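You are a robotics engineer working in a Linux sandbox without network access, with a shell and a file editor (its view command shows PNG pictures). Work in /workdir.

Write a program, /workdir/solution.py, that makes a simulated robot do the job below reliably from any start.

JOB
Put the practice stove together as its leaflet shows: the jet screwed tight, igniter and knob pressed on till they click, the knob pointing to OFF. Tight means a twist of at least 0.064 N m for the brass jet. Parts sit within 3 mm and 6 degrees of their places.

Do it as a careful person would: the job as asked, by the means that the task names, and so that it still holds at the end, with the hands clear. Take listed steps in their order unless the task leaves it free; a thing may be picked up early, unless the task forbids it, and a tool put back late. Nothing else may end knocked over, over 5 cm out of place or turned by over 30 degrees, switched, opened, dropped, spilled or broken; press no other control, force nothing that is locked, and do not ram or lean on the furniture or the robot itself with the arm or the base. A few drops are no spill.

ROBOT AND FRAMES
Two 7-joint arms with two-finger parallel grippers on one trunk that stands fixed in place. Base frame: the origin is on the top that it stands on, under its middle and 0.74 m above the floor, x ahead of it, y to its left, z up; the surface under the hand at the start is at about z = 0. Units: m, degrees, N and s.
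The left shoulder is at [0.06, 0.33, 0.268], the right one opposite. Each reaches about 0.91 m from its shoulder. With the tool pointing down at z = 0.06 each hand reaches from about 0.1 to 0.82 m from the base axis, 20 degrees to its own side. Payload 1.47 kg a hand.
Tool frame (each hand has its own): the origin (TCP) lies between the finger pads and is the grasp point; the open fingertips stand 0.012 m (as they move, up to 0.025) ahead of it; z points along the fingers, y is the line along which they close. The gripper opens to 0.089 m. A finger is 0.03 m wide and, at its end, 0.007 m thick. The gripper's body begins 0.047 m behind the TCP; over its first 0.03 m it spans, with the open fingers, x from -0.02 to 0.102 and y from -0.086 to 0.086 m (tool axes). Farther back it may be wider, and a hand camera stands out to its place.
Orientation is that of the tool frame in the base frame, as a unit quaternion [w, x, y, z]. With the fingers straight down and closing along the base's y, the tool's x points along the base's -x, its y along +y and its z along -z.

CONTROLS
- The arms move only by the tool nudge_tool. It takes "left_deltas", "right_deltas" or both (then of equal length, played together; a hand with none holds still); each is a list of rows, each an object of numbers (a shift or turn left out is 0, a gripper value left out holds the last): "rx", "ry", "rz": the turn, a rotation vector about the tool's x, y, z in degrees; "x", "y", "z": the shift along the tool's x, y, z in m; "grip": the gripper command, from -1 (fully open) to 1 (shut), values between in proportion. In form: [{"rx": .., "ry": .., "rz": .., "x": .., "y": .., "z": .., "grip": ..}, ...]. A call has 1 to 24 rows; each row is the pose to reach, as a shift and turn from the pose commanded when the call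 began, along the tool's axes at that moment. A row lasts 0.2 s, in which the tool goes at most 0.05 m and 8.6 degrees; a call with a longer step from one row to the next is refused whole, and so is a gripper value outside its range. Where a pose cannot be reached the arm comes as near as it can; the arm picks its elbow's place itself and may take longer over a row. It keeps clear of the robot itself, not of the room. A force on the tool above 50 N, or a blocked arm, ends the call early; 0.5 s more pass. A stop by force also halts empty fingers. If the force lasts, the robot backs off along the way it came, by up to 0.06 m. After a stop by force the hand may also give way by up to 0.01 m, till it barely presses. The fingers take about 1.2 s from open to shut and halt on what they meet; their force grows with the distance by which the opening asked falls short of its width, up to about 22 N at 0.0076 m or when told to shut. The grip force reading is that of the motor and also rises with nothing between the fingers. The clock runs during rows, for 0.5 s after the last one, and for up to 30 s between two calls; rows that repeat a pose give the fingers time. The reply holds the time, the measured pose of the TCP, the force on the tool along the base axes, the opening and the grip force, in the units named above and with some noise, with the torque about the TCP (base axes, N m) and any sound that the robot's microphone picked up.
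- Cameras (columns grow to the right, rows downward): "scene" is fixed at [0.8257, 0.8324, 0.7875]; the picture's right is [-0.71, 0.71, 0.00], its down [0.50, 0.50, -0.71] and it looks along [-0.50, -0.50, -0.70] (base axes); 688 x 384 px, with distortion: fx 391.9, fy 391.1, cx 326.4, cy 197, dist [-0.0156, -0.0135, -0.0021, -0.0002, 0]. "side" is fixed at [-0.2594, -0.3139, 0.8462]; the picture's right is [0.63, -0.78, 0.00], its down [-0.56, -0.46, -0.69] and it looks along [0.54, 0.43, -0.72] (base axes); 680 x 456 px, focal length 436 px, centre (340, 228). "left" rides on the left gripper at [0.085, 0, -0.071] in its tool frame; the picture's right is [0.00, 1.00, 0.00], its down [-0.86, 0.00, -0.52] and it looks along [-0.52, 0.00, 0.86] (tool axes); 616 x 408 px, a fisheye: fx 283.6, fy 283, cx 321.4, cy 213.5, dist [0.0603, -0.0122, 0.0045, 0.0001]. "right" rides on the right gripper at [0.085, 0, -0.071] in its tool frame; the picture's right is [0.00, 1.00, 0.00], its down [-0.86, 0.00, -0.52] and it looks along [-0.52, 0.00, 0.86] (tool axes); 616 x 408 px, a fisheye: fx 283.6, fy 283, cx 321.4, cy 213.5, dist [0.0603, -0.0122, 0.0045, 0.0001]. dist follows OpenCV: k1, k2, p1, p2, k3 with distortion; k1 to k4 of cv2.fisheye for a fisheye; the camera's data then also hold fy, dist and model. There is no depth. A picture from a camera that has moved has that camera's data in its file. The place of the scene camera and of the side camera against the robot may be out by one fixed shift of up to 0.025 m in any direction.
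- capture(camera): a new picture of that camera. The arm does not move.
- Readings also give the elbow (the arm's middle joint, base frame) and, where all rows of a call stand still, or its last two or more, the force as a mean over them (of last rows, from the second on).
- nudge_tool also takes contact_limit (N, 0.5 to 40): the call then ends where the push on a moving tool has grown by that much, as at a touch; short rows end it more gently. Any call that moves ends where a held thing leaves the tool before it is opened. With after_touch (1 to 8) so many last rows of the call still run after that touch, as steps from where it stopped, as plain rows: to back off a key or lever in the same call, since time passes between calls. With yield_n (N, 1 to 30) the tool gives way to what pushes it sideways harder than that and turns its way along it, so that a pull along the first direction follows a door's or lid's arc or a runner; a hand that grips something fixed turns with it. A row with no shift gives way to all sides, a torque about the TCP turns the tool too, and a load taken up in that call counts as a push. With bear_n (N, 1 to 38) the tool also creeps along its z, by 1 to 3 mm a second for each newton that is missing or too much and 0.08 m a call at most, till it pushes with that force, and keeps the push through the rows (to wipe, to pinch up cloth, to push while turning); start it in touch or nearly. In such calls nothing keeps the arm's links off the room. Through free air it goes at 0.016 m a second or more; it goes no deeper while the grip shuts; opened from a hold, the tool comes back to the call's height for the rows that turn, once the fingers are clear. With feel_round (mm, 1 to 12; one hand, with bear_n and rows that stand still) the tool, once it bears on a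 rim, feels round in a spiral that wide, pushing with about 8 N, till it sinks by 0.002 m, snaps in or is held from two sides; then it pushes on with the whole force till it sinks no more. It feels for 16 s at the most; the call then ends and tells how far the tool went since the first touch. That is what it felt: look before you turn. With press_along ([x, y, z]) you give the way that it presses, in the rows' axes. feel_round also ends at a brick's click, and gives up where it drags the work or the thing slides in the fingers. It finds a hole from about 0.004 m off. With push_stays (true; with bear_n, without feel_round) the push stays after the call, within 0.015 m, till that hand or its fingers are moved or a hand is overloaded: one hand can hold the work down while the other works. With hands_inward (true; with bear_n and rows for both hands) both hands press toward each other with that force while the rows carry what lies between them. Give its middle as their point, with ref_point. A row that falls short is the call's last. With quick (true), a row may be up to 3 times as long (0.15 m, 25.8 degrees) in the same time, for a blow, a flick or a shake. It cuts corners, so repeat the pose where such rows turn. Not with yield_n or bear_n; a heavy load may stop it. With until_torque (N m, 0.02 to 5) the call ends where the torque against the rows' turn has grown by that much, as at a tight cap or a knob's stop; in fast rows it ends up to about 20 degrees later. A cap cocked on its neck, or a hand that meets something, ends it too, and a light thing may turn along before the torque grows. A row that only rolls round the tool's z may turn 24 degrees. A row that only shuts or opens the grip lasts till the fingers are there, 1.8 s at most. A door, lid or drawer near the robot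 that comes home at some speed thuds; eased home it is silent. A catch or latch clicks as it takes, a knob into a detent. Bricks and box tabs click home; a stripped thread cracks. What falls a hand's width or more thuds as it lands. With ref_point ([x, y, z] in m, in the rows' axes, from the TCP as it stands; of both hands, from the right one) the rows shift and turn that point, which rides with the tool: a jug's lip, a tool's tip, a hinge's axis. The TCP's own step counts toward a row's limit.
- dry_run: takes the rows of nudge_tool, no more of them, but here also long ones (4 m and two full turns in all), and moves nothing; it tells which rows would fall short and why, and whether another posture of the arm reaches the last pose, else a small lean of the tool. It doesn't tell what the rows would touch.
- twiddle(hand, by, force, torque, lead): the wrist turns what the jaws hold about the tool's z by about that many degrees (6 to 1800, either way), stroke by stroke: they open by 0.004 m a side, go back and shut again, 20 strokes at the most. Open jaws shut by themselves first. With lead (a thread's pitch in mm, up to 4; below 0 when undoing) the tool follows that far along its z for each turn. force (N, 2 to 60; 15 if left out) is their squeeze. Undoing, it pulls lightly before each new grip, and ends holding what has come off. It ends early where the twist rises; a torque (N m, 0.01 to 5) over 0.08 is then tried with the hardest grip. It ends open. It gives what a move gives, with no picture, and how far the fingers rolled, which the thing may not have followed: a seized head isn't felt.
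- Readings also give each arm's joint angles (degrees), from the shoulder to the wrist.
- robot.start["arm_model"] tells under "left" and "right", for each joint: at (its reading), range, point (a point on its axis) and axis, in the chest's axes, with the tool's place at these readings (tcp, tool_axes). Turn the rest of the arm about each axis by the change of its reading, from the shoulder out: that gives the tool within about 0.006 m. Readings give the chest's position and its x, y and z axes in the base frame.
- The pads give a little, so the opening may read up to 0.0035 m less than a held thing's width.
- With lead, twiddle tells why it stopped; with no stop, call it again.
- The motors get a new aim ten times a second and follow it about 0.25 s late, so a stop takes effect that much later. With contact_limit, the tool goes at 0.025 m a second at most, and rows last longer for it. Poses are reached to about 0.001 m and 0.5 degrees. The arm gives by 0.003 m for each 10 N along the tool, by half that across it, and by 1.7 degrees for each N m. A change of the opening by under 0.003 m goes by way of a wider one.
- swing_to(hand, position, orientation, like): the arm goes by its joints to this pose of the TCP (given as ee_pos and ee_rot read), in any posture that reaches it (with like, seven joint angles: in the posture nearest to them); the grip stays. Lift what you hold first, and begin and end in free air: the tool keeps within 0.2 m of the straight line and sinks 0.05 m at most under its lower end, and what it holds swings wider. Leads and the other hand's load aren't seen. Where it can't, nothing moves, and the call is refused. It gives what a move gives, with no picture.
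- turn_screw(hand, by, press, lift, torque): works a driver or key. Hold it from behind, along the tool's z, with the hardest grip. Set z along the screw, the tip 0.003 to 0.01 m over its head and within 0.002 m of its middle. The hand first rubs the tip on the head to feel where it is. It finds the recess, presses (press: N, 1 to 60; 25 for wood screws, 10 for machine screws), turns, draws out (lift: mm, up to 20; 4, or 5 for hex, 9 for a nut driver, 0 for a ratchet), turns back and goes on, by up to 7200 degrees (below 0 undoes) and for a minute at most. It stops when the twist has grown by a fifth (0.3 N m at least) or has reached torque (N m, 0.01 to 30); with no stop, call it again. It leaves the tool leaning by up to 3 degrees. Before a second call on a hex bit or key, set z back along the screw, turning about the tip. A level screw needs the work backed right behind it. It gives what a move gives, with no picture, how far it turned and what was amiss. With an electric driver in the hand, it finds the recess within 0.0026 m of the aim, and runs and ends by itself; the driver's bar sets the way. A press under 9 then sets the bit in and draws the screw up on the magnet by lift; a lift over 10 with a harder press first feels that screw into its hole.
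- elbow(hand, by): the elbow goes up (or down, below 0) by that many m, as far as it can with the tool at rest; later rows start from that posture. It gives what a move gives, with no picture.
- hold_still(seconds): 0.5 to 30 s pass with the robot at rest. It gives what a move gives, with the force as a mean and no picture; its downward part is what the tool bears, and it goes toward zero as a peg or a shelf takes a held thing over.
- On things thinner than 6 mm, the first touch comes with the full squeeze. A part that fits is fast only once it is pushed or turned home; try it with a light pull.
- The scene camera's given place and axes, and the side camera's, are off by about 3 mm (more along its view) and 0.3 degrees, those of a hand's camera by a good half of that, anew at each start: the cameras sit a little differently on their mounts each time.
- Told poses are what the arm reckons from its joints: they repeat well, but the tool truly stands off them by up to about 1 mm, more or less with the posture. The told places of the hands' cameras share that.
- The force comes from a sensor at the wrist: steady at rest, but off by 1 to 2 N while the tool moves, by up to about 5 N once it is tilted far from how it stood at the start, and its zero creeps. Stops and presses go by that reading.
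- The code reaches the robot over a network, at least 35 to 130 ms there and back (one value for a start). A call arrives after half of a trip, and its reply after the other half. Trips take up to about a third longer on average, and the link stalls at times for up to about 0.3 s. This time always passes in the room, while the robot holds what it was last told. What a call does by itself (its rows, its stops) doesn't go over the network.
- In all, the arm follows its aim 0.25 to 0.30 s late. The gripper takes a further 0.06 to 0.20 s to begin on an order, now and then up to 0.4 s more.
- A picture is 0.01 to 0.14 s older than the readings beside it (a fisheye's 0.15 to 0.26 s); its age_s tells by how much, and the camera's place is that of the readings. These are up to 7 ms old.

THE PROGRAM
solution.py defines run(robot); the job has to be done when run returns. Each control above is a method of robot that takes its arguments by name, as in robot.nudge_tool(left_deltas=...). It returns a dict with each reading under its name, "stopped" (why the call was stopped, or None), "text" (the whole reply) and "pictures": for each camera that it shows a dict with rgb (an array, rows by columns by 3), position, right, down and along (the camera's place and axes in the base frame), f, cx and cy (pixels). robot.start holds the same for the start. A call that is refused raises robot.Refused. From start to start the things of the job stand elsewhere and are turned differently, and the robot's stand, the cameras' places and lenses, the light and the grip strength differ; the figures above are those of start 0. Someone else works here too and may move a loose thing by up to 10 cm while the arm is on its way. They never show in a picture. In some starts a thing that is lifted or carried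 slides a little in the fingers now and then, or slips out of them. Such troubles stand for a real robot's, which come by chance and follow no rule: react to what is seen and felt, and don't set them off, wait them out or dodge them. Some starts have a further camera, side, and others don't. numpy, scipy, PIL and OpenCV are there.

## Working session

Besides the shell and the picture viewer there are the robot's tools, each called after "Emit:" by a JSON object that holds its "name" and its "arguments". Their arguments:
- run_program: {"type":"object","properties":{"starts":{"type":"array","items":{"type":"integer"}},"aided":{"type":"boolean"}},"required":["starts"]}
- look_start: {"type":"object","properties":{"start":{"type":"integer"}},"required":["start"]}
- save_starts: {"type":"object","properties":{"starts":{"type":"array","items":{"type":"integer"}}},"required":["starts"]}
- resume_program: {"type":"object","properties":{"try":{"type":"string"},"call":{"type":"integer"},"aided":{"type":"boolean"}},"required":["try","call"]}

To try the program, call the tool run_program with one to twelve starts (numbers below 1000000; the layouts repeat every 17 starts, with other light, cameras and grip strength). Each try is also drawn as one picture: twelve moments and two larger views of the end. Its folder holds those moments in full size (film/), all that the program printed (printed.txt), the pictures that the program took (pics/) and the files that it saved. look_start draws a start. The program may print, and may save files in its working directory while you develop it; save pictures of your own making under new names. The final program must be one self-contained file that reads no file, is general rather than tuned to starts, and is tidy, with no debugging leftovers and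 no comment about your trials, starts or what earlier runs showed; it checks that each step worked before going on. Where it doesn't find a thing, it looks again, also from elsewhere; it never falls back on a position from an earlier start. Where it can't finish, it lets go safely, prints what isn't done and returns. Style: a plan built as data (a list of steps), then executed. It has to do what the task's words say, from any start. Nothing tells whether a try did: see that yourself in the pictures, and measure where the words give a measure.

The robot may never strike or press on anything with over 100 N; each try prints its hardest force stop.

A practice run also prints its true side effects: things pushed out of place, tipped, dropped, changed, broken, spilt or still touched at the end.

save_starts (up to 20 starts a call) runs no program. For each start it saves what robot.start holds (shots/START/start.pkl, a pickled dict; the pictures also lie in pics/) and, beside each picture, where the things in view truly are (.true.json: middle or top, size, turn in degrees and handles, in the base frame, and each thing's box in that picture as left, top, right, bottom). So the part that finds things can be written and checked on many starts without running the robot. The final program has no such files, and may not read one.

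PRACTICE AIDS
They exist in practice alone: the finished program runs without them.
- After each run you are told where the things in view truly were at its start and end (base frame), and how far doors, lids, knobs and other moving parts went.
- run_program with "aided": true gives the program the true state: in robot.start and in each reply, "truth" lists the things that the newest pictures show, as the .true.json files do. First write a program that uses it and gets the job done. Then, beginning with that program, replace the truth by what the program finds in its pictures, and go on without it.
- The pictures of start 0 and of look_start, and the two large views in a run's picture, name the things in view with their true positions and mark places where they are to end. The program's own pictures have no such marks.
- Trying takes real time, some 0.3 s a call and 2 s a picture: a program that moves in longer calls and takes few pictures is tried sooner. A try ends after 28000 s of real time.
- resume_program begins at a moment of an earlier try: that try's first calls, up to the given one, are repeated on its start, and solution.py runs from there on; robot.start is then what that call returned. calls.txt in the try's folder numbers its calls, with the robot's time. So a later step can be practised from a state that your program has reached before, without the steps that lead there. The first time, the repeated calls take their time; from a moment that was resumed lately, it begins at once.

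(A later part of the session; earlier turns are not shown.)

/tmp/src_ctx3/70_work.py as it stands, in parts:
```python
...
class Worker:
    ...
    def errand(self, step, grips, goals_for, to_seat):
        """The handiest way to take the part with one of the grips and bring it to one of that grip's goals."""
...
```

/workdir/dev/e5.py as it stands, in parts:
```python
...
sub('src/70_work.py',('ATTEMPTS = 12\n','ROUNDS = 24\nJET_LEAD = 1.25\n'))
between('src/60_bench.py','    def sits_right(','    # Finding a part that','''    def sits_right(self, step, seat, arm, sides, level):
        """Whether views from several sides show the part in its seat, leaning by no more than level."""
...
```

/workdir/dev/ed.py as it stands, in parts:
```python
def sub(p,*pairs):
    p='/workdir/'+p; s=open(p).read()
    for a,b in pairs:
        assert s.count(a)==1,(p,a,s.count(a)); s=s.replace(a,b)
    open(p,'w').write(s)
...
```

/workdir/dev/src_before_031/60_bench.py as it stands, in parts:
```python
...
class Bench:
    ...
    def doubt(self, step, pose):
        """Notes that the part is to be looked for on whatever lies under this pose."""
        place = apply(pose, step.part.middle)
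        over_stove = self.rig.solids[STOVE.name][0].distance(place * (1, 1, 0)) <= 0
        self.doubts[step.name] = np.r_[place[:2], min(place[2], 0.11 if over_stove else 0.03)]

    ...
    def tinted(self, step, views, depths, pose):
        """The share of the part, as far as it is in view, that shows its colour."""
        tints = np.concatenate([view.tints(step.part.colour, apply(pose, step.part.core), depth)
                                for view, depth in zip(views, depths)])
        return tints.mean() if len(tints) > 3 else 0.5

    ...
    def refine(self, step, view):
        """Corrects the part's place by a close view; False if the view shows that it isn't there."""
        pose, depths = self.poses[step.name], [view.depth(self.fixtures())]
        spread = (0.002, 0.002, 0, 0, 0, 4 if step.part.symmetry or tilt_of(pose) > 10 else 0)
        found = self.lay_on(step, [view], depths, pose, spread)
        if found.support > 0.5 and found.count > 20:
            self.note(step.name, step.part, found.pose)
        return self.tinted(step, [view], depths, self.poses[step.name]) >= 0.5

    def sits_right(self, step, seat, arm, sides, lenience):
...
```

```bash
cd /workdir; cat src/70_work.py src/90_plan.py
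```

```text
# ---------------------------------------------------------------- choosing how to move a part

HOVER = 0.06


@dataclass
class Errand:
    """An arm hovers in a posture, takes a part from source, and brings it by the posture end to goal.

    The fingers come with this opening. planned is the tool's pose in the part's frame, and grip the same as it
    turns out to be."""
    arm: Arm
    hold: Hold
    opening: float
    planned: np.ndarray
    source: np.ndarray
    posture: np.ndarray
    end: np.ndarray
    goal: np.ndarray
    to_seat: bool
    grip: np.ndarray = None


class Planner:
    """Finds errands for one step's part, and avoids those that have failed."""

    def __init__(self, bench, step):
        self.rig, self.bench, self.step, self.part = bench.rig, bench, step, step.part
        self.failed, self.wrist_may_flip, self.spare = [], False, 0.0

    def drawback(self, arm, posture, pose, to_seat):
        """A posture counts as worse if it is far off, has been tried in vain, or hides the part from the camera."""
        tried = [each.posture for each in self.failed if each.arm is arm and each.to_seat == to_seat
                 and each.posture[5] * posture[5] > 0 and apart(each.source, pose) < 0.03]
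        if len(tried) > 1:
            return np.inf
        sight = np.linspace((arm.chain.pose(posture) @ CAMERA_MOUNT)[:3, 3], pose[:3, 3] + 0.005 * UP, 30)
        blocked = pose[2, 3] < STOVE_HEIGHT / 2 and self.rig.solids[STOVE.name][0].distance(sight).min() < 0.01
        return (np.abs(posture - arm.posture).max() / 300 + 0.7 * blocked
                + 1.5 * any(np.abs(posture - earlier).max() < 40 for earlier in tried))

    def errands(self, pose, grips, goals_for, to_seat):
        """Ways to take the part at this pose with one of the grips and bring it to one of that grip's goals.

        The handiest come first."""
        stacked = [step.name for step in self.bench.seated if step.central and self.step.central]
        obstacles, found = self.rig.obstacles([self.step.name, *stacked]), []
        for arm, width in itertools.product(self.rig.arms, {hold.width for hold, _ in grips}):
            balls, usable = hand_balls(width + self.spare), [each for each in grips if each[0].width == width]
            picks = [(cost + self.drawback(arm, posture, pose, to_seat), number, posture) for cost, number, posture
                     in arm.options([pose @ grip for _, grip in usable], balls, obstacles, HOVER)]
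            weighed = set()
            for cost, number, posture in sorted(picks, key=lambda pick: pick[0]):
                if (number, posture[5] > 0) in weighed or len(weighed) >= (8 if found else 20) or np.isinf(cost):
                    continue
                weighed.add((number, posture[5] > 0))
                hold, grip = usable[number]
                goals = goals_for(grip)
                ends = arm.options([goal @ grip for goal in goals], balls, obstacles, self.step.entry + 0.035,
                                   None if self.wrist_may_flip else posture[5])
                found += [(cost + more + np.abs(end - posture).max() / 300,
                           Errand(arm, hold, width + self.spare, grip, pose, posture, end, goals[goal], to_seat))
                          for more, goal, end in ends]
        return [errand for _, errand in sorted(found, key=lambda each: each[0])]

    def first_passable(self, errands, leads_on=lambda goal: True):
        """The first of the errands for which the hand finds its way with the part."""
        blocked = []
        for errand in errands:
            if len(blocked) < 4 and not any(errand.posture is posture for posture in blocked) and leads_on(errand.goal):
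                balls = np.vstack([hand_balls(errand.hold.width), self.part.balls(errand.planned)])
                if errand.arm.route(errand.posture, errand.end, balls, self.rig.obstacles([self.step.name]),
                                    errand.arm.other.rest):
                    return errand
                blocked.append(errand.posture)
        return None

    def seats(self, grip):
        """The poses that the part may have on the stove; a ring is held clear of the igniter and the sockets."""
        turns = self.part.alike
        if self.part.bore:
            held_at = np.degrees(np.arctan2(grip[1, 3], grip[0, 3]))
            turns = [upright(yaw=bearing - held_at) for bearing in (90, 180, 270)]
        return [seat @ turn for seat in self.bench.seats(self.step) for turn in turns]

    def onward(self, pose):
        """Errands that bring the part to its seat or, if it has fallen over, stand it up on the stove's edge."""
        part = self.part
        errands = self.errands(pose, part.grips(part.holds[:1]), self.seats, True)
        if not errands and part is PRONG:
            return self.errands(pose, part.grips(part.side_holds), self.seats, True)
        if not errands and tilt_of(pose) > 20:
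            ledges = [upright(*spot, yaw) for spot in self.bench.ledges(self.step) for yaw in range(0, 360, 30)]
            return self.errands(pose, part.grips(part.side_holds), lambda _: ledges, False)
        return errands

    def to_better_place(self, pose):
        """An errand to a free place from where the part can go onward."""
        part = self.part
        goals = [upright(*spot, yaw) @ rest for spot in self.bench.clear_spots(self.step, pose[:3, 3])
                 for yaw in range(0, 360, 60) for rest in part.rests]
        choices = [(holds, leans) for leans in ((0,), (-8, 8, -15, 15), (-22, 22, -30, 30), (-38, 38, -45, 45))
                   for holds in (part.side_holds, part.holds[:1], part.holds[1:])]
        serves = {}

        def leads_on(goal):
            if id(goal) not in serves:
                serves[id(goal)] = bool(self.onward(goal))
            return serves[id(goal)]

        for holds, leans in choices if goals else ():
            errand = self.first_passable(self.errands(pose, part.grips(holds, leans), lambda _: goals, False), leads_on)
            if errand:
                return errand
        return None

    def plan(self):
        """The next errand. Last resorts are to flip the wrist over with the part, and to open the fingers sparingly."""
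        pose = self.bench.poses[self.step.name]
        for self.wrist_may_flip, self.spare in ((False, 0.014), (True, 0.014), (True, 0.005)):
            errand = self.first_passable(self.onward(pose)) or self.to_better_place(pose)
            if errand:
                return errand
        self.failed = []
        raise OutOfReach("neither hand can get at it as it seems to lie")


# ---------------------------------------------------------------- moving a part

ROUNDS = 40
JET_LEAD = 1.25
JET_TORQUE = 0.12
JET_START = 0.0035


class Fitter:
    """Carries out one step, again and again until the part sits right."""

    def __init__(self, bench, step):
        self.rig, self.bench, self.step, self.part = bench.rig, bench, step, step.part
        self.planner, self.errand, self.mounts, self.rounds = Planner(bench, step), None, 0, 0

    def hover(self):
        errand = self.errand = self.planner.plan()
        errand.arm.other.park()
        errand.arm.set_opening(errand.opening)
        if not errand.arm.travel(errand.posture):
            raise Trouble("the hand finds no way to it")
        return errand

    def pick(self):
        """Takes the part and lifts it."""
        bench, step = self.bench, self.step
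        if step.name in bench.rough and not bench.sight(step, self.hover().arm.look()):
            raise Missing("it is not where it was")
        errand = self.hover()
        arm, width = errand.arm, errand.hold.width
        arm.move(drawn_back(errand.source @ errand.planned, HOVER))
        arm.approach(errand.source @ errand.planned)
        if not bench.refine(step, arm.look()):
            raise Missing("it is not where it was")
        errand.source = bench.poses[step.name]
        aim = errand.source @ errand.planned
        short = (aim - arm.pose)[:3, 3] @ aim[:3, 2]
        if short > 0.004:
            raise Trouble("the fingers did not get down to it")
        arm.move(moved(aim, -max(short, 0) * aim[:3, 2]))
        arm.nudge([{"grip": 1}])
        if not max(width - 0.004, 0.001) < arm.opening < width + 0.004:
            raise Missing("the fingers did not close on it")
        off = inv(aim) @ arm.pose
        off[1, 3] *= bool(self.part.bore)
        errand.grip = errand.planned @ off
        bench.forget(step.name)
        arm.take(self.part.balls(errand.grip))
        arm.move(moved(arm.pose, HOVER * UP), 0.01)
        self.measure_grip(arm.look())

    def measure_grip(self, view):
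        """Finds how the part now sits between the pads; it may have slid down and turned."""
        errand, loose = self.errand, 1 if self.part.bore else 0.3
        depths = [view.depth(masked=view.fill([piece.points for piece in STOVE.pieces], self.bench.stove, 3))]
        pads = view.tool @ frame((0, 0, fingertip(errand.hold.width) - 0.005))
        before = view.tool @ inv(errand.grip)
        spread = (0.0012, 0.0005, 0.002, 2 * loose, 2.5, 3 if self.part is CUP else loose)
        fits = [fit([view], depths, self.part.pieces,
                    moved(pads @ frame(rotation=spin((0, turn, 0))) @ inv(pads) @ before, -slide * UP), spread, 6, pads)
                for slide, turn in itertools.product((0, 0.005, 0.01, 0.015, 0.02), (0, -8, 8))]

        def merit(found):
            change = found.pose @ inv(before) @ pads
            shift, turn = (change - pads)[:3, 3], norm(unspin((inv(pads) @ change)[:3, :3]))
            return ((found.support - 0.3) * found.count / max(np.mean([each.count for each in fits]), 1) - turn / 60
                    - abs(shift[2]) / 0.2 - norm(shift[:2]) / 0.03 - max(shift[2] - 0.001, 0) / 0.02)

        best = max(fits, key=merit)
        if best.support > 0.4:
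            errand.grip = inv(best.pose) @ view.tool
            errand.arm.load = self.part.balls(errand.grip)

    def bring(self):
        """Carries the part over its goal, and measures there how it is held and where the goal is."""
        errand, arm = self.errand, self.errand.arm

        def above():
            return moved(errand.goal @ errand.grip, (self.step.entry + 0.035) * UP)

        if not arm.travel(errand.end) and arm.go_to_any([above()]) is None:
            raise Trouble("the hand finds no way with it")
        view = arm.look()
        self.measure_grip(view)
        if errand.to_seat:
            in_stove = inv(self.bench.stove) @ errand.goal
            self.bench.sight_stove([view], view.fill([self.part.corners], view.tool @ inv(errand.grip), 3))
            errand.goal = self.bench.stove @ in_stove
        if norm(unspin(arm.pose[:3, :3].T @ above()[:3, :3])) > 5:
            arm.go_to_any([above()])

    def insert(self, aside):
        """Lowers the part into its seat. Where it lands on a rim it is pushed, then moved round till it sinks."""
        step, arm, seated = self.step, self.errand.arm, self.errand.goal @ self.errand.grip
        entered = seated[2, 3] + step.entered + self.errand.hold.short
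        push = {"bear_n": step.force, "press_along": (-arm.pose[2, :3]).tolist()}
        aim = moved(seated, aside * np.cross(seated[:3, 1], UP))
        arm.settle(moved(aim, (step.entry + 0.008) * UP))
        arm.move(moved(aim, step.lowest * UP), 0.0025, contact_limit=3)
        if arm.pose[2, 3] > entered:
            arm.nudge([{}] * 8, **push)
        if arm.pose[2, 3] > entered or step.catches:
            arm.nudge([{}] * 2, feel_round=3 if step.catches else 5, **push)
        if arm.pose[2, 3] > entered or apart(arm.pose, seated) > 0.012:
            return False
        if not step.fasten and not step.catches and apart(arm.pose, seated) > 0.001:
            arm.move(moved(arm.pose, 0.001 * UP))
            arm.move(frame((*seated[:2, 3], arm.pose[2, 3]), seated[:3, :3]), 0.001, contact_limit=4)
        return True

    def work_in(self):
        arm = self.errand.arm
        for aside in (0, 0.004, -0.004):
            self.bring()
            if self.insert(aside):
                return
            arm.move(moved(arm.pose, (self.step.entry + 0.02) * UP), 0.005)
        raise Trouble("it does not go in")

    def let_go(self, pose):
        """Leaves the part at this pose, which is yet to be checked."""
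        arm = self.errand.arm
        opening = arm.opening + (0.006 if self.part.bore else 0.01)
        self.bench.note(self.step.name, self.part, pose)
        self.bench.doubt(self.step, pose)
        arm.take(None)
        arm.set_opening(opening)
        arm.withdraw(HOVER)
        self.errand = None

    def set_down(self):
        errand = self.errand
        if self.part is PRONG and tilt_of(errand.goal) < 5:
            self.work_in()
        else:
            self.bring()
            errand.arm.settle(moved(errand.goal @ errand.grip, (self.step.entry + 0.008) * UP))
            errand.arm.move(moved(errand.goal @ errand.grip, -0.003 * UP), 0.0025, contact_limit=3)
        self.let_go(errand.goal)

    def mount(self):
        bench, step, errand = self.bench, self.step, self.errand
        seat, self.rig.heard = inv(bench.stove) @ errand.goal, ""
        self.work_in()
        bench.doubt(step, errand.goal)
        if step.fasten:
            step.fasten(errand)
        self.let_go(errand.goal)
        lenience, self.mounts = min(1 + 0.15 * self.mounts, 1.45), self.mounts + 1
        if step.slack and not any(bench.sits_right(step, seat, errand.arm, sides, lenience) for sides in (2, 3)):
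            raise (Hopeless if step.fasten else Trouble)(f"the {step.name} does not sit right")
        bench.doubts.pop(step.name)
        bench.seated[step] = seat

    def free_hand(self):
        """After a mishap, puts back what the hand holds, or else lowers it where it is, and draws the hand away."""
        errand, arm = self.errand, self.errand.arm
        if arm.held_width is None:
            self.errand = None
            arm.set_opening(max(arm.opening, errand.opening))
            arm.withdraw(np.clip(0.2 - arm.pose[2, 3], 0, HOVER))
        elif errand.goal is not errand.source:
            errand.goal, errand.end, errand.to_seat = errand.source, errand.posture, False
            arm.move(moved(arm.pose, np.clip(0.17 - arm.pose[2, 3], 0, HOVER) * UP), 0.01)
            self.set_down()
        else:
            for _ in range(6):
                if arm.move(moved(arm.pose, -0.06 * UP), 0.005, contact_limit=3):
                    break
            self.let_go(arm.pose @ inv(errand.grip))

    def attempt(self):
        self.bench.locate(self.step)
        self.pick()
        if self.errand.to_seat:
            self.mount()
        else:
            self.set_down()

    def learn_from(self, trouble):
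        print(f"{self.step.name}: {trouble}")
        if isinstance(trouble, Dropped):
            self.errand.arm.take(None)
            self.bench.doubt(self.step, trouble.tool @ inv(self.errand.grip))
        elif isinstance(trouble, Missing):
            self.bench.doubt(self.step, self.bench.poses[self.step.name])
        elif self.errand:
            self.planner.failed.append(replace(self.errand))

    def perform(self):
        """True once the part sits right; False if it is out of reach for now."""
        while self.step not in self.bench.seated:
            self.rounds += 1
            if self.rounds > ROUNDS + 3 * bool(self.errand):
                raise Hopeless(f"the {self.step.name} could not be put in place")
            try:
                if self.errand:
                    self.free_hand()
                else:
                    self.attempt()
            except MISHAPS as trouble:
                self.learn_from(trouble)
                if isinstance(trouble, OutOfReach) and not self.errand:
                    return False
        return True


def press_till_click(errand):
    """Presses until the part has clicked and stays so when let go; each further try grips it a little higher."""
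    arm, seated = errand.arm, errand.goal @ errand.planned
    arm.take(None)
    for force in (8, 12, 16):
        arm.nudge([{"grip": 1}])
        arm.nudge([{}] * 5, bear_n=force)
        arm.set_opening(errand.hold.width + 0.01)
        if arm.rig.heard.rfind("snap") > arm.rig.heard.rfind("pop"):
            return
        arm.move(moved(arm.pose, 0.01 * UP))
        arm.settle(moved(seated, 0.002 * UP))
    raise Trouble("it does not click")


def screw_tight(errand):
    """Takes a new grip that is square on the thread, then turns until the twist rises with the jet right down."""
    arm, seated = errand.arm, errand.goal @ errand.planned
    arm.take(None)
    arm.set_opening(errand.hold.width + 0.008)
    arm.settle(moved(seated, JET_START * UP))
    for _ in range(4):
        reply = arm.rig.call("twiddle", hand=arm.name, by=720, lead=JET_LEAD, torque=JET_TORQUE)
        if "torque asked for" in (reply["stopped"] or ""):
            if arm.pose[2, 3] < seated[2, 3] + 0.002:
                return
            arm.rig.call("twiddle", hand=arm.name, by=-270, lead=-JET_LEAD)
    raise Trouble("it does not come tight")


# ---------------------------------------------------------------- the plan

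@dataclass(eq=False)
class Step:
    """A part and the seats that it may take, in the stove's frame.

    It comes straight down from the height entry over the seat, no farther than lowest, and counts as gone in
    below entered. force is the push while it feels for its seat, which it always does if its far side catches
    without the hand feeling it. It is then looked at, and may be off sideways, in height and in degrees by slack;
    with no slack, it is the fastening that proves its fit."""
    name: str
    part: Part
    seats: list
    entry: float
    entered: float = 0.003
    lowest: float = -0.004
    force: float = 5.0
    catches: bool = False
    slack: tuple = (0.0027, 0.0025, 4.5)
    fasten: object = None

    @property
    def central(self):
        return norm(self.seats[0][:2, 3]) < 0.001


def on_stove(height, x=0.0, y=0.0):
    return [upright(x, y, STOVE_HEIGHT + height)]


PLAN = [
    Step("igniter", IGNITER, on_stove(0, x=0.053), entry=0.012, entered=0.004, force=8, slack=None,
         fasten=press_till_click),
    Step("jet", JET, on_stove(0), entry=0.009, entered=0.006, slack=None, fasten=screw_tight),
    Step("drip ring", DRIP_RING, on_stove(0), entry=0.034, entered=0.007, force=4, catches=True,
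         slack=(0.0027, 0.0016, 1.2)),
    Step("burner cup", CUP, on_stove(0), entry=0.034),
    Step("flame ring", FLAME_RING, on_stove(0.018), entry=0.018),
    Step("flame ring cover", COVER, on_stove(0.030), entry=0.008, lowest=0.0015),
    Step("crown", CROWN, on_stove(0.029), entry=0.012, lowest=-0.001),
    Step("crown cap", CAP, on_stove(0.045), entry=0.008),
    *(Step(f"pan prong {number}", PRONG, SOCKETS, entry=0.026, entered=0.012, lowest=-0.01,
           slack=(0.004, 0.003, 4.5)) for number in (1, 2, 3, 4)),
    Step("knob", KNOB, on_stove(0.002, y=-0.15), entry=0.013, entered=0.005, force=8, fasten=press_till_click),
]


def look_at_everything(bench):
    for _ in range(3):
        try:
            return bench.survey()
        except MISHAPS as trouble:
            print(trouble)
    raise Hopeless("the things on the table cannot be made out")


def carry_out(plan, bench):
    """Takes the steps in order. Of several like parts, one that is out of reach waits until the others are away."""
    for _, alike in itertools.groupby(plan, lambda step: step.part):
        fitters = [Fitter(bench, step) for step in alike]
        while fitters:
            fitter = fitters.pop(0)
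            if not fitter.perform():
                fitters.append(fitter)


def run(robot):
    rig = Rig(robot)
    bench = Bench(rig, PLAN)
    try:
        look_at_everything(bench)
        carry_out(PLAN, bench)
    except Hopeless as reason:
        print(f"Giving up: {reason}")
    for arm in rig.arms:
        try:
            arm.park()
        except Trouble as trouble:
            print(trouble)
    left = [step.name for step in PLAN if step not in bench.seated]
    print(f"Not done: {', '.join(left)}" if left else "The stove is put together.")
```

```bash
cd /workdir; ls dev runs; cat dev/ed.py dev/off.py dev/x_debug.py dev/x_drop2.py dev/u6.py dev/u3.py dev/h1.py dev/h7.py dev/sum.sh
```

```text
dev:
base0.py
build.sh
c1.py
cam.py
camL.pkl
dims.py
e1.py
e2.py
e3.py
e4.py
e5.py
e6.py
ed.py
f1.py
f2.py
f3.py
g1.py
g2.py
g3.py
g4.py
h1.py
h2.py
h3.py
h4.py
h5.py
h6.py
h7.py
k1.py
k2.py
k3.py
kin0.py
m1.py
m2.py
m3.py
meas.py
off.py
p1.py
p2.py
p3.py
p4.py
p5.py
ps.py
r1.py
r2.py
r3.py
r4.py
r5.py
r6.py
s1.py
s2.py
s3.py
sheet.py
show_parts.py
solution_019.py
solution_029.py
src_before_026
src_before_029
src_before_031
sum.sh
t1.py
t10.py
t2.py
t3.py
t4.py
t5.py
t6.py
t7.py
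t8.py
t9.py
u1.py
u2.py
u3.py
u4.py
u5.py
u6.py
x_asm.py
x_common.py
x_debug.py
x_drop.py
x_drop2.py
x_on.py
x_parts.py
x_rings.py
x_survey.py
x_t.py

runs:
002_start4
003_start4
004_start4
005_start4
006_start1
007_start10
008_start10
009_start10
010_start17
010_start18
010_start19
010_start20
010_start21
010_start22
010_start23
010_start24
010_start25
010_start27
010_start28
010_start31
011_start13
011_start16
011_start9
012_start16
012_start5
012_start6
012_start9
013_start9
014_start9
015_start15
015_start16
015_start5
015_start9
016_start4
016_start9
017_start4
018_start34
018_start35
018_start36
018_start37
018_start38
018_start39
018_start40
018_start41
018_start42
018_start43
018_start44
018_start45
019_start34
019_start35
019_start36
019_start37
019_start38
019_start43
019_start44
019_start45
020_start43
021_start44
022_start36
023_start56
023_start57
023_start58
023_start59
023_start63
023_start64
023_start65
023_start67
024_start63
025_start63
026_start63
027_start68
027_start69
027_start70
027_start71
027_start72
027_start73
027_start74
027_start75
028_start76
028_start77
028_start78
028_start79
028_start80
028_start81
028_start82
028_start83
029_start84
029_start85
029_start86
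029_start87
029_start88
029_start89
029_start90
029_start91
030_start85
030_start86
030_start90
def sub(p,*pairs):
    p='/workdir/'+p; s=open(p).read()
    for a,b in pairs:
        assert s.count(a)==1,(p,a,s.count(a)); s=s.replace(a,b)
    open(p,'w').write(s)
def between(p,a,b,new):
    p='/workdir/'+p; s=open(p).read(); i=s.index(a); j=s.index(b,i+1) if b else len(s)
    open(p,'w').write(s[:i]+new+s[j:])
import pickle,glob,json,sys,os,time
def boot(*extra):
    g={}
    for f in sorted(glob.glob('/workdir/src/[0-9]*.py'))+list(extra): exec(compile(open(f).read(),f,'exec'),g)
    return g
class Fake:
    class Refused(Exception): pass
    def __init__(s,start): s.start=start
def shot(s):
    st=pickle.load(open(f'/workdir/shots/{s}/start.pkl','rb')); T=[]
    for f in glob.glob(f'/workdir/shots/{s}/pics/*.true.json'):
        d=json.load(open(f)); d=d if isinstance(d,list) else d.get('things',d)
        for t in d:
            if not any(t['name']==u['name'] and t['centre']==u['centre'] for u in T): T.append(t)
    st['truth']=T
    return Fake(st)
class Run:
    def __init__(s,g,run):
        s.g=g; s.dir='/workdir/runs/'+run
        n=int(run.split('start')[1])
        s.robot=Fake(pickle.load(open(s.dir+'/start.pkl','rb'))) if os.path.exists(s.dir+'/start.pkl') else shot(n%17)
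        s.rig=g['Rig'](s.robot)
    def has(s,f): return os.path.exists(f'{s.dir}/{f}.pkl')
    def view(s,f):
        d=pickle.load(open(f'{s.dir}/{f}.pkl','rb')); s.rig.now.update(d['r'])
        arm=[a for a in s.rig.arms if a.name==d['arm']][0]
        v=s.g['View'](d['pic'],arm); v.raw=d['pic']['rgb']; v.r=d['r']; v.tag=f
        return v
def overlay(g,v,pieces,pose,size=300,depth=None,pad=30,full=False,gain=1.3,text=''):
    import cv2,numpy as np
    S=4; im=cv2.convertScaleAbs(cv2.resize(np.ascontiguousarray(v.raw[:,:,::-1]),None,fx=S,fy=S,interpolation=cv2.INTER_CUBIC),alpha=gain)
    T=np.linalg.inv(v.pose)@pose
    P,n,e,st,_=g['edge_samples'](v,pieces,T,v.depth() if depth is None else depth,2)
    U=v.pixels(g['apply'](T,P)); ok=(np.abs(((U-e)*n).sum(1))<0.8)&(st>0.024)
    U=(U+.5)*S
    for u,o in zip(U,ok): cv2.circle(im,tuple(u.astype(int)),2 if full else 1,(255,255,0) if o else (0,0,255),-1)
    if full: return cv2.resize(im,(size,int(size*408/616)),interpolation=cv2.INTER_AREA)
    if not len(U): U=(v.pixels(g['apply'](np.linalg.inv(v.pose),pose[:3,3]))[None]+.5)*S
    mid=(U.min(0)+U.max(0))/2; sz=int((U.max(0)-U.min(0)).max()+pad*2)
    im=cv2.resize(cv2.getRectSubPix(im,(sz,sz),tuple(map(float,mid))),(size,size),interpolation=cv2.INTER_AREA)
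    cv2.putText(im,text or v.tag,(3,12),0,0.4,(0,255,255),1)
    return im
NAMES={'igniter':'spark igniter','jet':'brass jet','drip':'drip ring','cup':'burner cup','flame':'brass flame ring','cover':'flame ring cover','crown':'brass crown','cap':'crown cap','knob':'stove knob','prong':'pan prong'}
def tpose(g,t):
    up=g['upright']; n=t['name']; p=up(*t['centre'][:2],t['centre'][2]-t['size'][2]/2,t['yaw'])
    if n=='burner cup': p=p@up(0,-0.007,0,90)
    if n=='stove knob': p=p@up(yaw=90)
    if n=='pan prong': p=p@up(0.031,0,0,180)
    if n=='practice stove': p=up(t['centre'][0],t['centre'][1]+.0555,0)
    return p
def true_near(g,v,key):
    import numpy as np
    c=[t for t in v.r['truth'] if t['name']==NAMES[key.rstrip('0123')]]
    if not c: return None
    return tpose(g,min(c,key=lambda t:np.linalg.norm(np.array(t['centre'])-v.tool[:3,3])))
def calibrate(g,r):
    import numpy as np
    inv=np.linalg.inv; nudged=g['nudged']
    S=tpose(g,[t for t in r.robot.start['truth'] if t['name']=='practice stove'][0])
    V0=[r.view(f'{k}_done') for k in NAMES if r.has(f'{k}_done') and k!='knob']
    for a in r.rig.arms:
        V=[v for v in V0 if v.arm is a]
        if not V: continue
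        ch,sup,n=g['solve_outlines'](V,g['STOVE'].pieces,lambda c:[inv(v.told@nudged(c[6:]))@S@nudged(c) for v in V],[.0007,.0007,1e-5,.1,.1,.2,.002,.002,.002,.2,.2,.2],10)
        a.mount_error=nudged(ch[6:]); a.calibrated=True; a.S=S@nudged(ch)
    return S
class Try:
    def __init__(s,g,run):
        s.g=g; s.dir=glob.glob('/workdir/runs/'+run+'*')[0]; s.robot=Fake(pickle.load(open(s.dir+'/start.pkl','rb'))); s.rig=g['Rig'](s.robot)
        s.bench=g['Bench'](s.rig,g['PLAN']); s.steps={x.name:x for x in g['PLAN']}
    def tags(s,pat='*'): return sorted(os.path.basename(f)[:-4] for f in glob.glob(f'{s.dir}/[0-9][0-9][0-9]_{pat}.pkl'))
    def view(s,n):
        import cv2
        f=glob.glob(f'{s.dir}/{n:03d}_*.pkl')[0] if isinstance(n,int) else f'{s.dir}/{n}.pkl'
        d=pickle.load(open(f,'rb')); s.rig.now.update(d['r']); pic=dict(d['pic']); pic['rgb']=cv2.imdecode(pic['rgb'],1)
        arm=[a for a in s.rig.arms if a.name==d['arm']][0]; arm.balance=d['balance']
        if d['cal']: arm.mount_error,arm.calibrated=d['mount'],True
        v=s.g['View'](pic,arm); v.raw=pic['rgb']; v.r=d['r']; v.tag=os.path.basename(f)[:-4]; v.poses=d['poses']; v.call=d['call']
        s.bench.poses={}; s.rig.solids={}
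        shapes={**{k:x.part for k,x in s.steps.items()},**{x.name:x for x in (s.g['STOVE'],s.g['LEAFLET'],s.g['HOLDER'])}}
        s.bench.seated={}
        for k,p in d['poses'].items(): s.bench.note(k,shapes[k],p)
        s.bench.seated={s.steps[k]:p for k,p in d.get('seated',{}).items()}
        if 'table' in d: s.bench.table_edges,s.bench.bare_spots,s.bench.bare_room=d['table']
        return v


# ---- debugging hooks (development only)
import pickle, time, traceback, builtins, sys, resource
np.set_printoptions(precision=1, suppress=True, linewidth=200)
LOG = open('log.txt', 'a')
STATE = dict(n=0, calls=0, rig=None, tag='survey', t0=time.time(), fits=[])
def log(*a):
    builtins.print(f"[{STATE['calls']} {STATE['rig'].now['clock']:.0f}s]" if STATE['rig'] else '', *a, file=LOG, flush=True)
def print(*a):
    log('PRINT', *a)
    if not globals().get('QUIET') or str(a[0]).startswith(('Not done', 'The stove', 'Giving')): builtins.print(*a)
_call = Rig.call
def call(self, control, **kw):
    STATE['rig'] = self
    try: r = _call(self, control, **kw)
    except Refusal as e:
        log('REFUSED', control, str(e)[:200], np.array(kw.get('like', 0)).round(0)); raise
    STATE['calls'] += 1
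    extra = [l[:110] for l in r['text'].split('\n') if l.startswith(('heard', 'fingers rolled', 'the right tool went', 'the left tool went')) or 'short' in l]
    if r.get('stopped') or extra: log('   ', control, {k: v for k, v in kw.items() if k in ('contact_limit', 'bear_n', 'feel_round')}, (r.get('stopped') or '')[:90], extra)
    if control == 'capture': STATE['pic'] = r['pictures'][kw['camera']]
    return r
Rig.call = call
_look = Arm.look
def look(self):
    v = _look(self); STATE['n'] += 1; f = sys._getframe(1)
    if f.f_code.co_name == 'look_round': f = f.f_back
    v.tag = f"{STATE['n']:03d}_{STATE['tag']}_{f.f_code.co_name}".replace(' ', '-')
    pic = dict(STATE['pic']); pic['rgb'] = cv2.imencode('.png', np.ascontiguousarray(pic['rgb']))[1]; b = STATE['bench']
    pickle.dump(dict(pic=pic, r={k: x for k, x in self.rig.now.items() if k != 'pictures'}, arm=self.name, mount=self.mount_error, cal=self.calibrated, balance=self.balance,
                     poses=dict(b.poses), call=STATE['calls'], seated={s.name: p for s, p in b.seated.items()}, table=(b.table_edges, b.bare_spots, b.bare_room),
                     mounts={a.name: (a.mount_error, a.balance) for a in self.rig.arms}), open(v.tag + '.pkl', 'wb'))
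    return v
Arm.look = look
TN = {'igniter': 'spark igniter', 'jet': 'brass jet', 'flame ring': 'brass flame ring', 'crown': 'brass crown', 'knob': 'stove knob'}
def trues(step):
    n = TN.get(step.name, step.name.rstrip(' 1234'))
    return [t for t in STATE['rig'].now.get('truth') or [] if t['name'] == n]
def versus(step, pose):
    c = trues(step); at = apply(pose, step.part.middle)
    if not c: return '| no truth, at %s tilt %.0f' % (at * 1000, tilt_of(pose))
    t = min(c, key=lambda t: norm(np.array(t['centre']) - at))
    return f"| truth-est {(np.array(t['centre']) - at) * 1000} tilt {t['tilt']} vs {tilt_of(pose):.1f}"
_fit = fit
def fit(views, *a, **k):
    f = _fit(views, *a, **k); STATE['fits'].append(f); return f
def wrap_method(cls, name, after):
    old = getattr(cls, name)
    def new(self, *a, **k):
        STATE['fits'] = []; t = time.process_time()
        r = old(self, *a, **k)
        after(self, r, *a, **k)
        if time.process_time() - t > 12 and name in ('plan', 'route', 'guesses', 'recognise'): log('slow', name, '%.0f' % (time.process_time() - t))
        return r
    setattr(cls, name, new)
def sups():
    F = STATE['fits']
    return 'none' if not F else f'{F[0].support:.2f}/{F[0].count}' + (f' max {max(f.support for f in F):.2f}' if len(F) > 1 else '')
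wrap_method(Bench, 'refine', lambda s, r, step, view: log(' refine', view.tag, r, sups(), versus(step, s.poses[step.name])))
wrap_method(Bench, 'find_fixture', lambda s, r, f, v: log('fixture', f.name, r, sups(), s.poses.get(f.name, np.eye(4))[:2, 3] * 1000))
wrap_method(Bench, 'calibrate', lambda s, r, arm: log('calibrated', arm.name, arm.mount_error[:3, 3] * 1000, s.stove[:2, 3] * 1000, '%.2f' % yaw_of(s.stove)))
wrap_method(Bench, 'survey', lambda s, r: log('survey misses', [x.name for x in s.steps if x.name not in s.poses]))
wrap_method(Bench, 'sight_stove', lambda s, r, *a: log(' stove', sups(), s.stove[:2, 3] * 1000, '%.2f' % yaw_of(s.stove)))
wrap_method(Bench, 'guesses', lambda s, r, step, views, middle, half, cell: log('  guesses', views[0].tag[:3], '%.2f' % half[0], [f"{g[0]:.2f}{'f' if g[2] else 't'}" for g in r[:5]], versus(step, r[0][1]) if r else ''))
wrap_method(Bench, 'recognise', lambda s, r, step, views, place: log(' RECOGNISE', views[0].tag, len(views), place * 1000, r, sups(), versus(step, s.poses[step.name]) if r else [(t['centre'], t['tilt']) for t in trues(step)]))
def sits(s, r, step, seat, *a):
    f = STATE['fits'][-1]; off = inv(s.stove @ seat) @ f.pose
    log(' SITS', r, f'{f.support:.2f}/{f.count} key {f.key_support:.2f}', (apply(off, step.part.middle) - step.part.middle) * 1000, 'tilt %.1f yaw %.1f' % (tilt_of(off), yaw_of(off)), versus(step, s.stove @ seat))
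wrap_method(Bench, 'sits_right', sits)
wrap_method(Planner, 'plan', lambda s, r: log(' plan', r.arm.name, 'seat' if r.to_seat else f'spot {r.goal[:3, 3] * 1000}', 'from', r.source[:3, 3] * 1000, 'q', r.posture.round(0), r.end.round(0), 'lean %.0f w %.0f reach %.0f tool tilt %.0f goal tilt %.0f' % (180 - tilt_of(r.planned), r.hold.width * 1000, r.hold.reach * 1000, 180 - tilt_of(r.source @ r.planned), tilt_of(r.goal))))
wrap_method(Arm, 'route', lambda s, r, a, goal, *x, **k: r is None and log('   no route', s.name, a.round(0), goal.round(0)))
_mg = Fitter.measure_grip
def measure_grip(self, view):
    e = self.errand; STATE['fits'] = []; g0 = e.grip; _mg(self, view); d = inv(e.grip) @ g0
    log(' grip', view.tag, sups(), 'open %.1f' % (e.arm.opening * 1000), 'moved', apply(inv(e.grip), self.part.middle) * 1000 - apply(inv(g0), self.part.middle) * 1000, unspin(d[:3, :3]), versus(self.step, view.tool @ inv(e.grip)))
Fitter.measure_grip = measure_grip
wrap_method(Fitter, 'insert', lambda s, r, aside: log(' insert', r, (inv(s.errand.goal) @ s.errand.arm.pose @ inv(s.errand.grip))[:3, 3] * 1000))
_perform = Fitter.perform
def perform(self):
    step = self.step
    STATE['tag'] = step.name; STATE['fitter'] = self; log('=====', step.name, 'real %.0f' % (time.time() - STATE['t0']))
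    if globals().get('ONLY') and not step.name.startswith(ONLY): return True
    if not globals().get('GO_ON'): return _perform(self)
    try: return _perform(self)
    except Hopeless as e:
        print('SKIPPED', step.name, e)
        if any(a.held_width is not None for a in self.rig.arms): raise
        return True
Fitter.perform = perform
_check = Arm.check
def check(self, reply):
    try: return _check(self, reply)
    except Dropped:
        log('  DROP at', self.pose[:3, 3] * 1000, 'open %.1f' % (self.opening * 1000), (reply['stopped'] or '')[:60]); raise
Arm.check = check
_init = Bench.__init__
def init(self, *a):
    _init(self, *a); STATE['bench'] = self
Bench.__init__ = init
_run = run
def run(robot):
    pickle.dump({k: v for k, v in dict(robot.start).items() if k != 'pictures'}, open('start.pkl', 'wb'))
    try: _run(robot)
    except Exception:
        log(traceback.format_exc()); builtins.print('CRASH', traceback.format_exc()[-600:])
    log('end, real %.0f cpu %.0f MB %.0f' % (time.time() - STATE['t0'], time.process_time(), resource.getrusage(resource.RUSAGE_SELF).ru_maxrss / 1000))


# ---- development only: lets parts fall on purpose, to practise the recovery
QUIET = GO_ON = True
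ROUNDS = 12
ONLY = ('igniter', 'pan')
DROPS = dict(rng=None, done=set(), left=None)
ODDS = {'igniter': 0, 'jet': .8, 'knob': .7, 'drip ring': .35, 'burner cup': .35, 'flame ring': .35, 'flame ring cover': .35, 'crown': .5, 'crown cap': .5}
_bring = Fitter.bring
def bring(self):
    if DROPS['rng'] is None: DROPS['rng'] = np.random.default_rng(int(abs(self.bench.stove[0, 3]) * 1e7))
    rng, e = DROPS['rng'], self.errand; arm = e.arm
    if self.step.name not in DROPS['done']:
        DROPS['done'].add(self.step.name)
        if rng.uniform() < ODDS.get(self.step.name, 1):
            way = [arm.posture] + (arm.route(arm.posture, e.end, arm.tool_balls(), self.rig.obstacles(), low=True) or [])
            lengths = np.r_[0, np.cumsum([np.abs(b - a)[:6].max() + 1e-3 for a, b in zip(way, way[1:])])]
            at = lambda s: np.array([np.interp(s, lengths, np.array(way)[:, j]) for j in range(7)])
            s = max(rng.uniform(-.4, .5), 0) * lengths[-1]
            arm.travel(at(max(s - 7, 0)))
            rows = arm.rows_to(arm.chain.pose(at(min(s + 7, lengths[-1]))), rng.uniform(.012, .03)) if s else [{}]
            rows += [dict(rows[-1]) for _ in range(3)]
            for row in rows[max(len(rows) // 2 - 2, 0):]: row['grip'] = float(1 - 2 * (arm.opening + .012) / FULL_OPENING)
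            self.rig.call('nudge_tool', **{arm.name + '_deltas': rows})
            log('  INJECTED drop, share %.2f' % (s / lengths[-1]))
            arm.check(dict(stopped='left the tool'))
    _bring(self)
Fitter.bring = bring
_search = Bench.search
def search(self, step, near):
    if near is not None and self.close_in(step, near): return
    raise Hopeless('not seen nearby')
Bench.search = search
from off import *
g=boot(); globals().update(g); np.set_printoptions(precision=2,suppress=True,linewidth=200)
for run,ns,name,part,base,rs in (('023_start63',(80,81,82),'brass flame ring',FLAME_RING,[under_rim(45.8,6)],np.arange(28,38,.5)),('023_start63',(83,84,85),'brass flame ring',FLAME_RING,[under_rim(45.8,6)],np.arange(28,38,.5)),
        ('023_start63',(139,140,141),'brass crown',CROWN,[CROWN.pieces[0],under_rim(19.8,0)],np.arange(11,18,.5)),('023_start67',(79,80,81),'crown cap',CAP,CAP.pieces[:1],np.arange(8,14,.5)),('023_start58',(148,149,150),'crown cap',CAP,CAP.pieces[:1],np.arange(8,14,.5))):
    t=Try(g,run); V=[t.view(n) for n in ns]; D=[v.depth(t.bench.fixtures()) for v in V]
    T=[x for x in V[0].r['truth'] if x['name']==name][0]
    P=frame(T['centre'],spin((180,0,0)))@frame(-part.middle); f=fit(V,D,base,P,(.002,.002,.002,3,3,0))
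    print(name,T['size'],'%.2f'%f.support,(apply(f.pose,part.middle)-T['centre'])*1000,tilt_of(f.pose))
    print('   ',' '.join('%.1f:%.2f'%(r,fit(V,D,[under_rim(r,0)],f.pose,(0,0,0,0,0,0),2).support) for r in rs))
    if part is FLAME_RING: print('   outer',' '.join('%.1f:%.2f'%(z,fit(V,D,[under_rim(45.8,z),under_rim(34,0),under_rim(30.2,0)],P,(.002,.002,.0005,1,1,0),4).support) for z in np.arange(3,9,.5)))
from h7 import *
def c85():
    rig,b,_,log=world(0); st=PLAN[1]
    b.note('igniter',IGNITER,b.stove@PLAN[0].seats[0]); b.seated[PLAN[0]]=PLAN[0].seats[0]; Q=upright(.159,.288,0,-99); b.note('jet',JET,Q); return 0,rig,b,log,st,Q
def count(rig,b,st,Q,leans,sides,margin,rests,without,back=HOVER):
    g['ARM_MARGIN'],g['TRUNK_MARGIN']=margin; out=[]
    part=st.part; hold=part.holds[-1]; obstacles=rig.obstacles([st.name,*without]); balls=hand_balls(hold.width+0.005)
    G=[]
    for _,grip in part.grips([hold],leans):
        for s in sides:
            tip=frame((0,0,fingertip(hold.width))); G.append(moved(Q@grip@tip@frame(rotation=spin((s,0,0)))@inv(tip),UP*0.011*abs(np.sin(np.radians(s)))))
    for arm in rig.arms:
        n=0; r0=arm.other.rest.copy()
        for rest in rests:
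            arm.other.rest=r0 if rest is None else np.array(rest,float); n=max(n,len({i for _,i,_ in arm.options(G,balls,obstacles,back)}))
        arm.other.rest=r0; out.append(n)
    return out
if __name__!="__main__": raise SystemExit
L=(0,-15,15,-30,30,-45,45); M=(0.024,0.018)
for name,c in (('85',c85()),('1:61',case(1,61)),('2:31',case(2,31)),('2:54',case(2,54))):
    s,rig,b,log,st,Q=c; loose=[x.name for x in PLAN if x not in b.seated and x.part is not PRONG]
    print(name,st.name,'base',count(rig,b,st,Q,L,(0,),M,[None],[]),
      'side12',count(rig,b,st,Q,L,(-12,12),M,[None],[]),
      'side20',count(rig,b,st,Q,L,(-20,20),M,[None],[]),
      'margin',count(rig,b,st,Q,L,(0,),(0.014,0.01),[None],[]),
      'rests',count(rig,b,st,Q,L,(0,),M,[(a,l,0,135 if l<0 else 100,0,80,-90) for a in (-120,-60,60,120) for l in (-35,10)],[]),
      'alone',count(rig,b,st,Q,L,(0,),M,[None],loose),
      'lean60',count(rig,b,st,Q,(-52,52,-60,60,-68,68),(0,),M,[None],[]),
      'back30',count(rig,b,st,Q,L,(0,),M,[None],[],0.03),flush=True)
# offline planning test: layouts, optionally with the target moved
from off import *
g=boot(); globals().update(g); np.set_printoptions(precision=0,suppress=True,linewidth=200)
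TN={'igniter':'spark igniter','jet':'brass jet','flame ring':'brass flame ring','crown':'brass crown','knob':'stove knob'}
def tp(t):
    n=t['name']; p=tpose(g,t)
    if n=='stove leaflet': p=p@upright(0,-.0965,0,90)
    if n=='prong holder': p=p@upright(yaw=90)
    return p
def world(s):
    rb=shot(s); rig=Rig(rb); b=Bench(rig,PLAN); T={t['name']:tp(t) for t in rb.start['truth']}; G=np.stack(np.meshgrid(np.arange(-.1,.7,.03),np.arange(-.45,.7,.03),0),-1).reshape(-1,3); b.bare_spots=G; b.bare_room=np.minimum(np.minimum(G[:,0]+.1,.7-G[:,0]),np.minimum(G[:,1]+.45,.7-G[:,1]))
    b.note('stove',STOVE,T['practice stove']); b.note('leaflet',LEAFLET,T['stove leaflet']); b.note('prong holder',HOLDER,T['prong holder'])
    for st in PLAN:
        n=TN.get(st.name,st.name)
        if st.part is PRONG: b.note(st.name,st.part,T['prong holder']@SLOTS[int(st.name[-1])-1])
        elif n in T: b.note(st.name,st.part,T[n])
    log=[]
    def setq(arm,q):
        P=arm.chain.pose(q); rig.now[arm.name+'_joint angles']=q; rig.now[arm.name+'_ee_pos']=P[:3,3]; rig.now[arm.name+'_ee_rot']=np.roll(Rotation.from_matrix(P[:3,:3]).as_quat(),1)
    def call(control,**k):
        if control=='swing_to':
            arm=[a for a in rig.arms if a.name==k['hand']][0]; setq(arm,np.array(k['like'])); log.append(k['position'][2])
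        if control=='nudge_tool':
            for a in rig.arms:
                rows=k.get(a.name+'_deltas')
                if rows and 'grip' in rows[-1]: rig.now[a.name+'_opening']=(1-rows[-1]['grip'])/2*FULL_OPENING
        return dict(stopped=None,text='')
    rig.call=call
    for a in rig.arms: setq(a,a.rest)
    return rig,b,None,log
def do(rig,b,W,log,st):
    out=''; W=Fitter(b,st)
    for k in range(3):
        e=W.hover(); e.grip=e.planned; arm=e.arm; lean=180-tilt_of(e.grip); P=b.forget(st.name)
        rig.now[arm.name+'_opening']=e.hold.width; arm.take(st.part.balls(e.grip)); del log[:]
        ok=arm.travel(e.end) or arm.go_to_any([moved(e.goal@e.grip,(st.entry+.035)*UP)]) is not None; arm.take(None)
        if not ok: raise Trouble('no carry')
        out+=arm.name[0]+('F' if e.posture[5]<0 else '')+(f'[lean {lean:.0f} from {P[:2,3]*1000}]' if not e.to_seat or lean>1 else '')+f'{(max(log)-(arm.pose[2,3] if e.to_seat else 0))*100:.0f}/{len(log)} '
        b.note(st.name,st.part,e.goal)
        if e.to_seat: b.seated[st]=inv(b.stove)@e.goal; return out
    raise Trouble('loop')
if __name__=='__main__':
  for s in map(int,sys.argv[1:]):
    rig,b,W,log=world(s); t0=time.time(); out=[]
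    for st in PLAN:
        if st.name not in b.poses: out.append(st.name+' unseen'); continue
        P=b.poses[st.name]
        try: out.append(do(rig,b,W,log,st))
        except Trouble as e:
            out.append(f'**{st.name} {P[:2,3]*1000}: {e}**'); P=b.seats(st)[0]; b.note(st.name,st.part,P); b.seated[st]=inv(b.stove)@P
    print(s,'%.0fs'%(time.time()-t0),'|'.join(out),flush=True)
# random moves of 6-10 cm: can the part be fetched?  h7.py seed count  (cases are reproducible)
from h1 import *
def case(seed,k):
    rng=np.random.default_rng([seed,k])
    while True:
        s=int(rng.integers(17)); rig,b,W,log=world(s); n=int(rng.choice([0,1,2,3,4,5,6,7,12])); st=PLAN[n]
        if st.name not in b.poses: continue
        for e in PLAN[:n]: P=b.seats(e)[0]; b.note(e.name,e.part,P); b.seated[e]=inv(b.stove)@P
        P=b.forget(st.name); r=st.part.corners[:,0].max()
        for _ in range(100):
            a=rng.uniform(0,6.28); d=rng.uniform(.06,.1); Q=upright(P[0,3]+d*np.cos(a),P[1,3]+d*np.sin(a),0,rng.uniform(0,360))
            p=Q[:3,3]+.003*UP
            if min(so.distance(p) for so in rig.obstacles()+TRUNK[:1])>r+.02 and min(norm(p[:2]-x.chain.shoulder[:2]) for x in rig.arms)>.085+r:
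                b.note(st.name,st.part,Q); return s,rig,b,log,st,Q
def run_case(seed,k):
    s,rig,b,log,st,Q=case(seed,k); t0=time.time()
    try: o=do(rig,b,None,log,st)
    except Trouble as e: o=f'** {e}'
    near=min((min(so.distance(Q[:3,3]+.003*UP) for so in v),n) for n,v in rig.solids.items() if n!=st.name)
    print(f'{seed}:{k}',s,st.name,Q[:2,3]*1000,'near %s %.0f'%(near[1],near[0]*1000),'base %.0f'%(1000*min(norm(Q[:2,3]-x.chain.shoulder[:2]) for x in rig.arms)),o,'%.0fs'%(time.time()-t0),flush=True)
if __name__=='__main__':
    if ':' in sys.argv[1]:
        for a in sys.argv[1:]: run_case(*map(int,a.split(':')))
    else:
        for k in range(int(sys.argv[2])): run_case(int(sys.argv[1]),k)
#!/bin/bash
# usage: sum.sh batch
for r in /workdir/runs/$1_start*; do echo "== $(basename $r)"; grep -E "PRINT|DROP at|RECOGNISE.*False|insert False|SITS False|REFUSED|pop|Traceback|Error|survey misses \[.+\]|end, real" $r/log.txt | sed -E 's/^\[([0-9]+) [0-9]+s\]/\1/' | cut -c1-${2:-140}; done
```

```bash
cd /workdir/dev; cat > e7.py <<'EOF'
from ed import *
sub('src/60_bench.py',
('''        return self.tinted(step, [view], depths, self.poses[step.name]) >= 0.5
''','''        plain = found.support > 0.7 and found.count > 40
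        return plain or self.tinted(step, [view], depths, self.poses[step.name]) >= 0.5
'''))
sub('src/70_work.py',
('''            self.bench.doubt(self.step, trouble.tool @ inv(self.errand.grip))
        elif isinstance(trouble, Missing):
            self.bench.doubt(self.step, self.bench.poses[self.step.name])
        elif self.errand:
            self.planner.failed.append(replace(self.errand))
''','''            self.bench.doubt(self.step, trouble.tool @ inv(self.errand.grip))
        elif self.errand:
            self.planner.failed.append(replace(self.errand))
        if isinstance(trouble, Missing):
            self.bench.doubt(self.step, self.bench.poses[self.step.name])
'''))
EOF
python3 e7.py; grep -h "refine" ../runs/02[3-8]*/log.txt ../runs/030*/log.txt | grep False | sed -E 's/^\[[0-9]+ [0-9]+s\]//' | cut -c1-150 | awk '{print}' | sort -k4 | tail -70
```

```text
  refine 035_jet_pick False 0.00/41 max 0.00 | truth-est [ 27. -85.   0.] tilt 0 vs 0.0
  refine 039_burner-cup_pick False 0.11/468 | truth-est [ 48.2 -16.1   0.8] tilt 0 vs 0.2
  refine 080_flame-ring-cover_pick False 0.16/304 | truth-est [-97.6   5.3   1.1] tilt 0 vs 0.0
  refine 202_knob_pick False 0.79/105 | truth-est [-0.5  0.5  0.1] tilt 0 vs 2.4
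  refine 185_knob_pick False 0.88/108 | truth-est [-0.  -0.2  0.6] tilt 0 vs 0.0
  refine 113_knob_pick False 0.89/109 | truth-est [-0.2 -0.2  0.6] tilt 0 vs 0.0
  refine 181_knob_pick False 0.89/111 | truth-est [-0.  -0.2  0.6] tilt 0 vs 0.0
  refine 117_knob_pick False 0.91/112 | truth-est [-0.1 -0.4  0.6] tilt 0 vs 0.0
  refine 145_knob_pick False 0.92/109 | truth-est [-0.  -0.3  0.6] tilt 0 vs 0.0
  refine 177_knob_pick False 0.92/109 | truth-est [-0.3 -0.3  0.6] tilt 0 vs 0.0
  refine 169_knob_pick False 0.92/112 | truth-est [ 0.3 -0.5  0.6] tilt 0 vs 0.0
  refine 137_knob_pick False 0.93/108 | truth-est [-0.3 -0.4  0.6] tilt 0 vs 0.0
  refine 189_knob_pick False 0.93/110 | truth-est [-0.2 -0.2  0.6] tilt 0 vs 0.0
  refine 121_knob_pick False 0.93/111 | truth-est [-0.  -0.2  0.6] tilt 0 vs 0.0
  refine 153_knob_pick False 0.93/111 | truth-est [-0.1 -0.2  0.6] tilt 0 vs 0.0
  refine 161_knob_pick False 0.94/108 | truth-est [-0.3 -0.4  0.6] tilt 0 vs 0.0
  refine 165_knob_pick False 0.94/111 | truth-est [-0.3 -0.3  0.6] tilt 0 vs 0.0
  refine 173_knob_pick False 0.95/110 | truth-est [ 0.3 -0.5  0.6] tilt 0 vs 0.0
  refine 157_knob_pick False 0.95/110 | truth-est [-0.3 -0.4  0.6] tilt 0 vs 0.0
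  refine 149_knob_pick False 0.95/111 | truth-est [-0.1 -0.3  0.6] tilt 0 vs 0.0
  refine 133_knob_pick False 0.95/112 | truth-est [-0.2 -0.5  0.6] tilt 0 vs 0.0
  refine 125_knob_pick False 0.96/107 | truth-est [ 0.2 -0.4  0.6] tilt 0 vs 0.0
  refine 141_knob_pick False 0.96/108 | truth-est [-0.1 -0.3  0.6] tilt 0 vs 0.0
  refine 129_knob_pick False 0.96/110 | truth-est [-0.1 -0.5  0.6] tilt 0 vs 0.0
```

```bash
cd /workdir/runs; for d in 02[3-8]* 030*; do echo $d $(ls $d/*.pkl 2>/dev/null | wc -l) $(ls $d | grep -E "crown-cap_(sits|close)" | wc -l); done | column -c 200; du -sh /workdir/runs; df -h /workdir | tail -1
```

```text
5.8G	/workdir/runs
/dev/vda        252G  7.3G   74G   9% /bash: column: command not found
```

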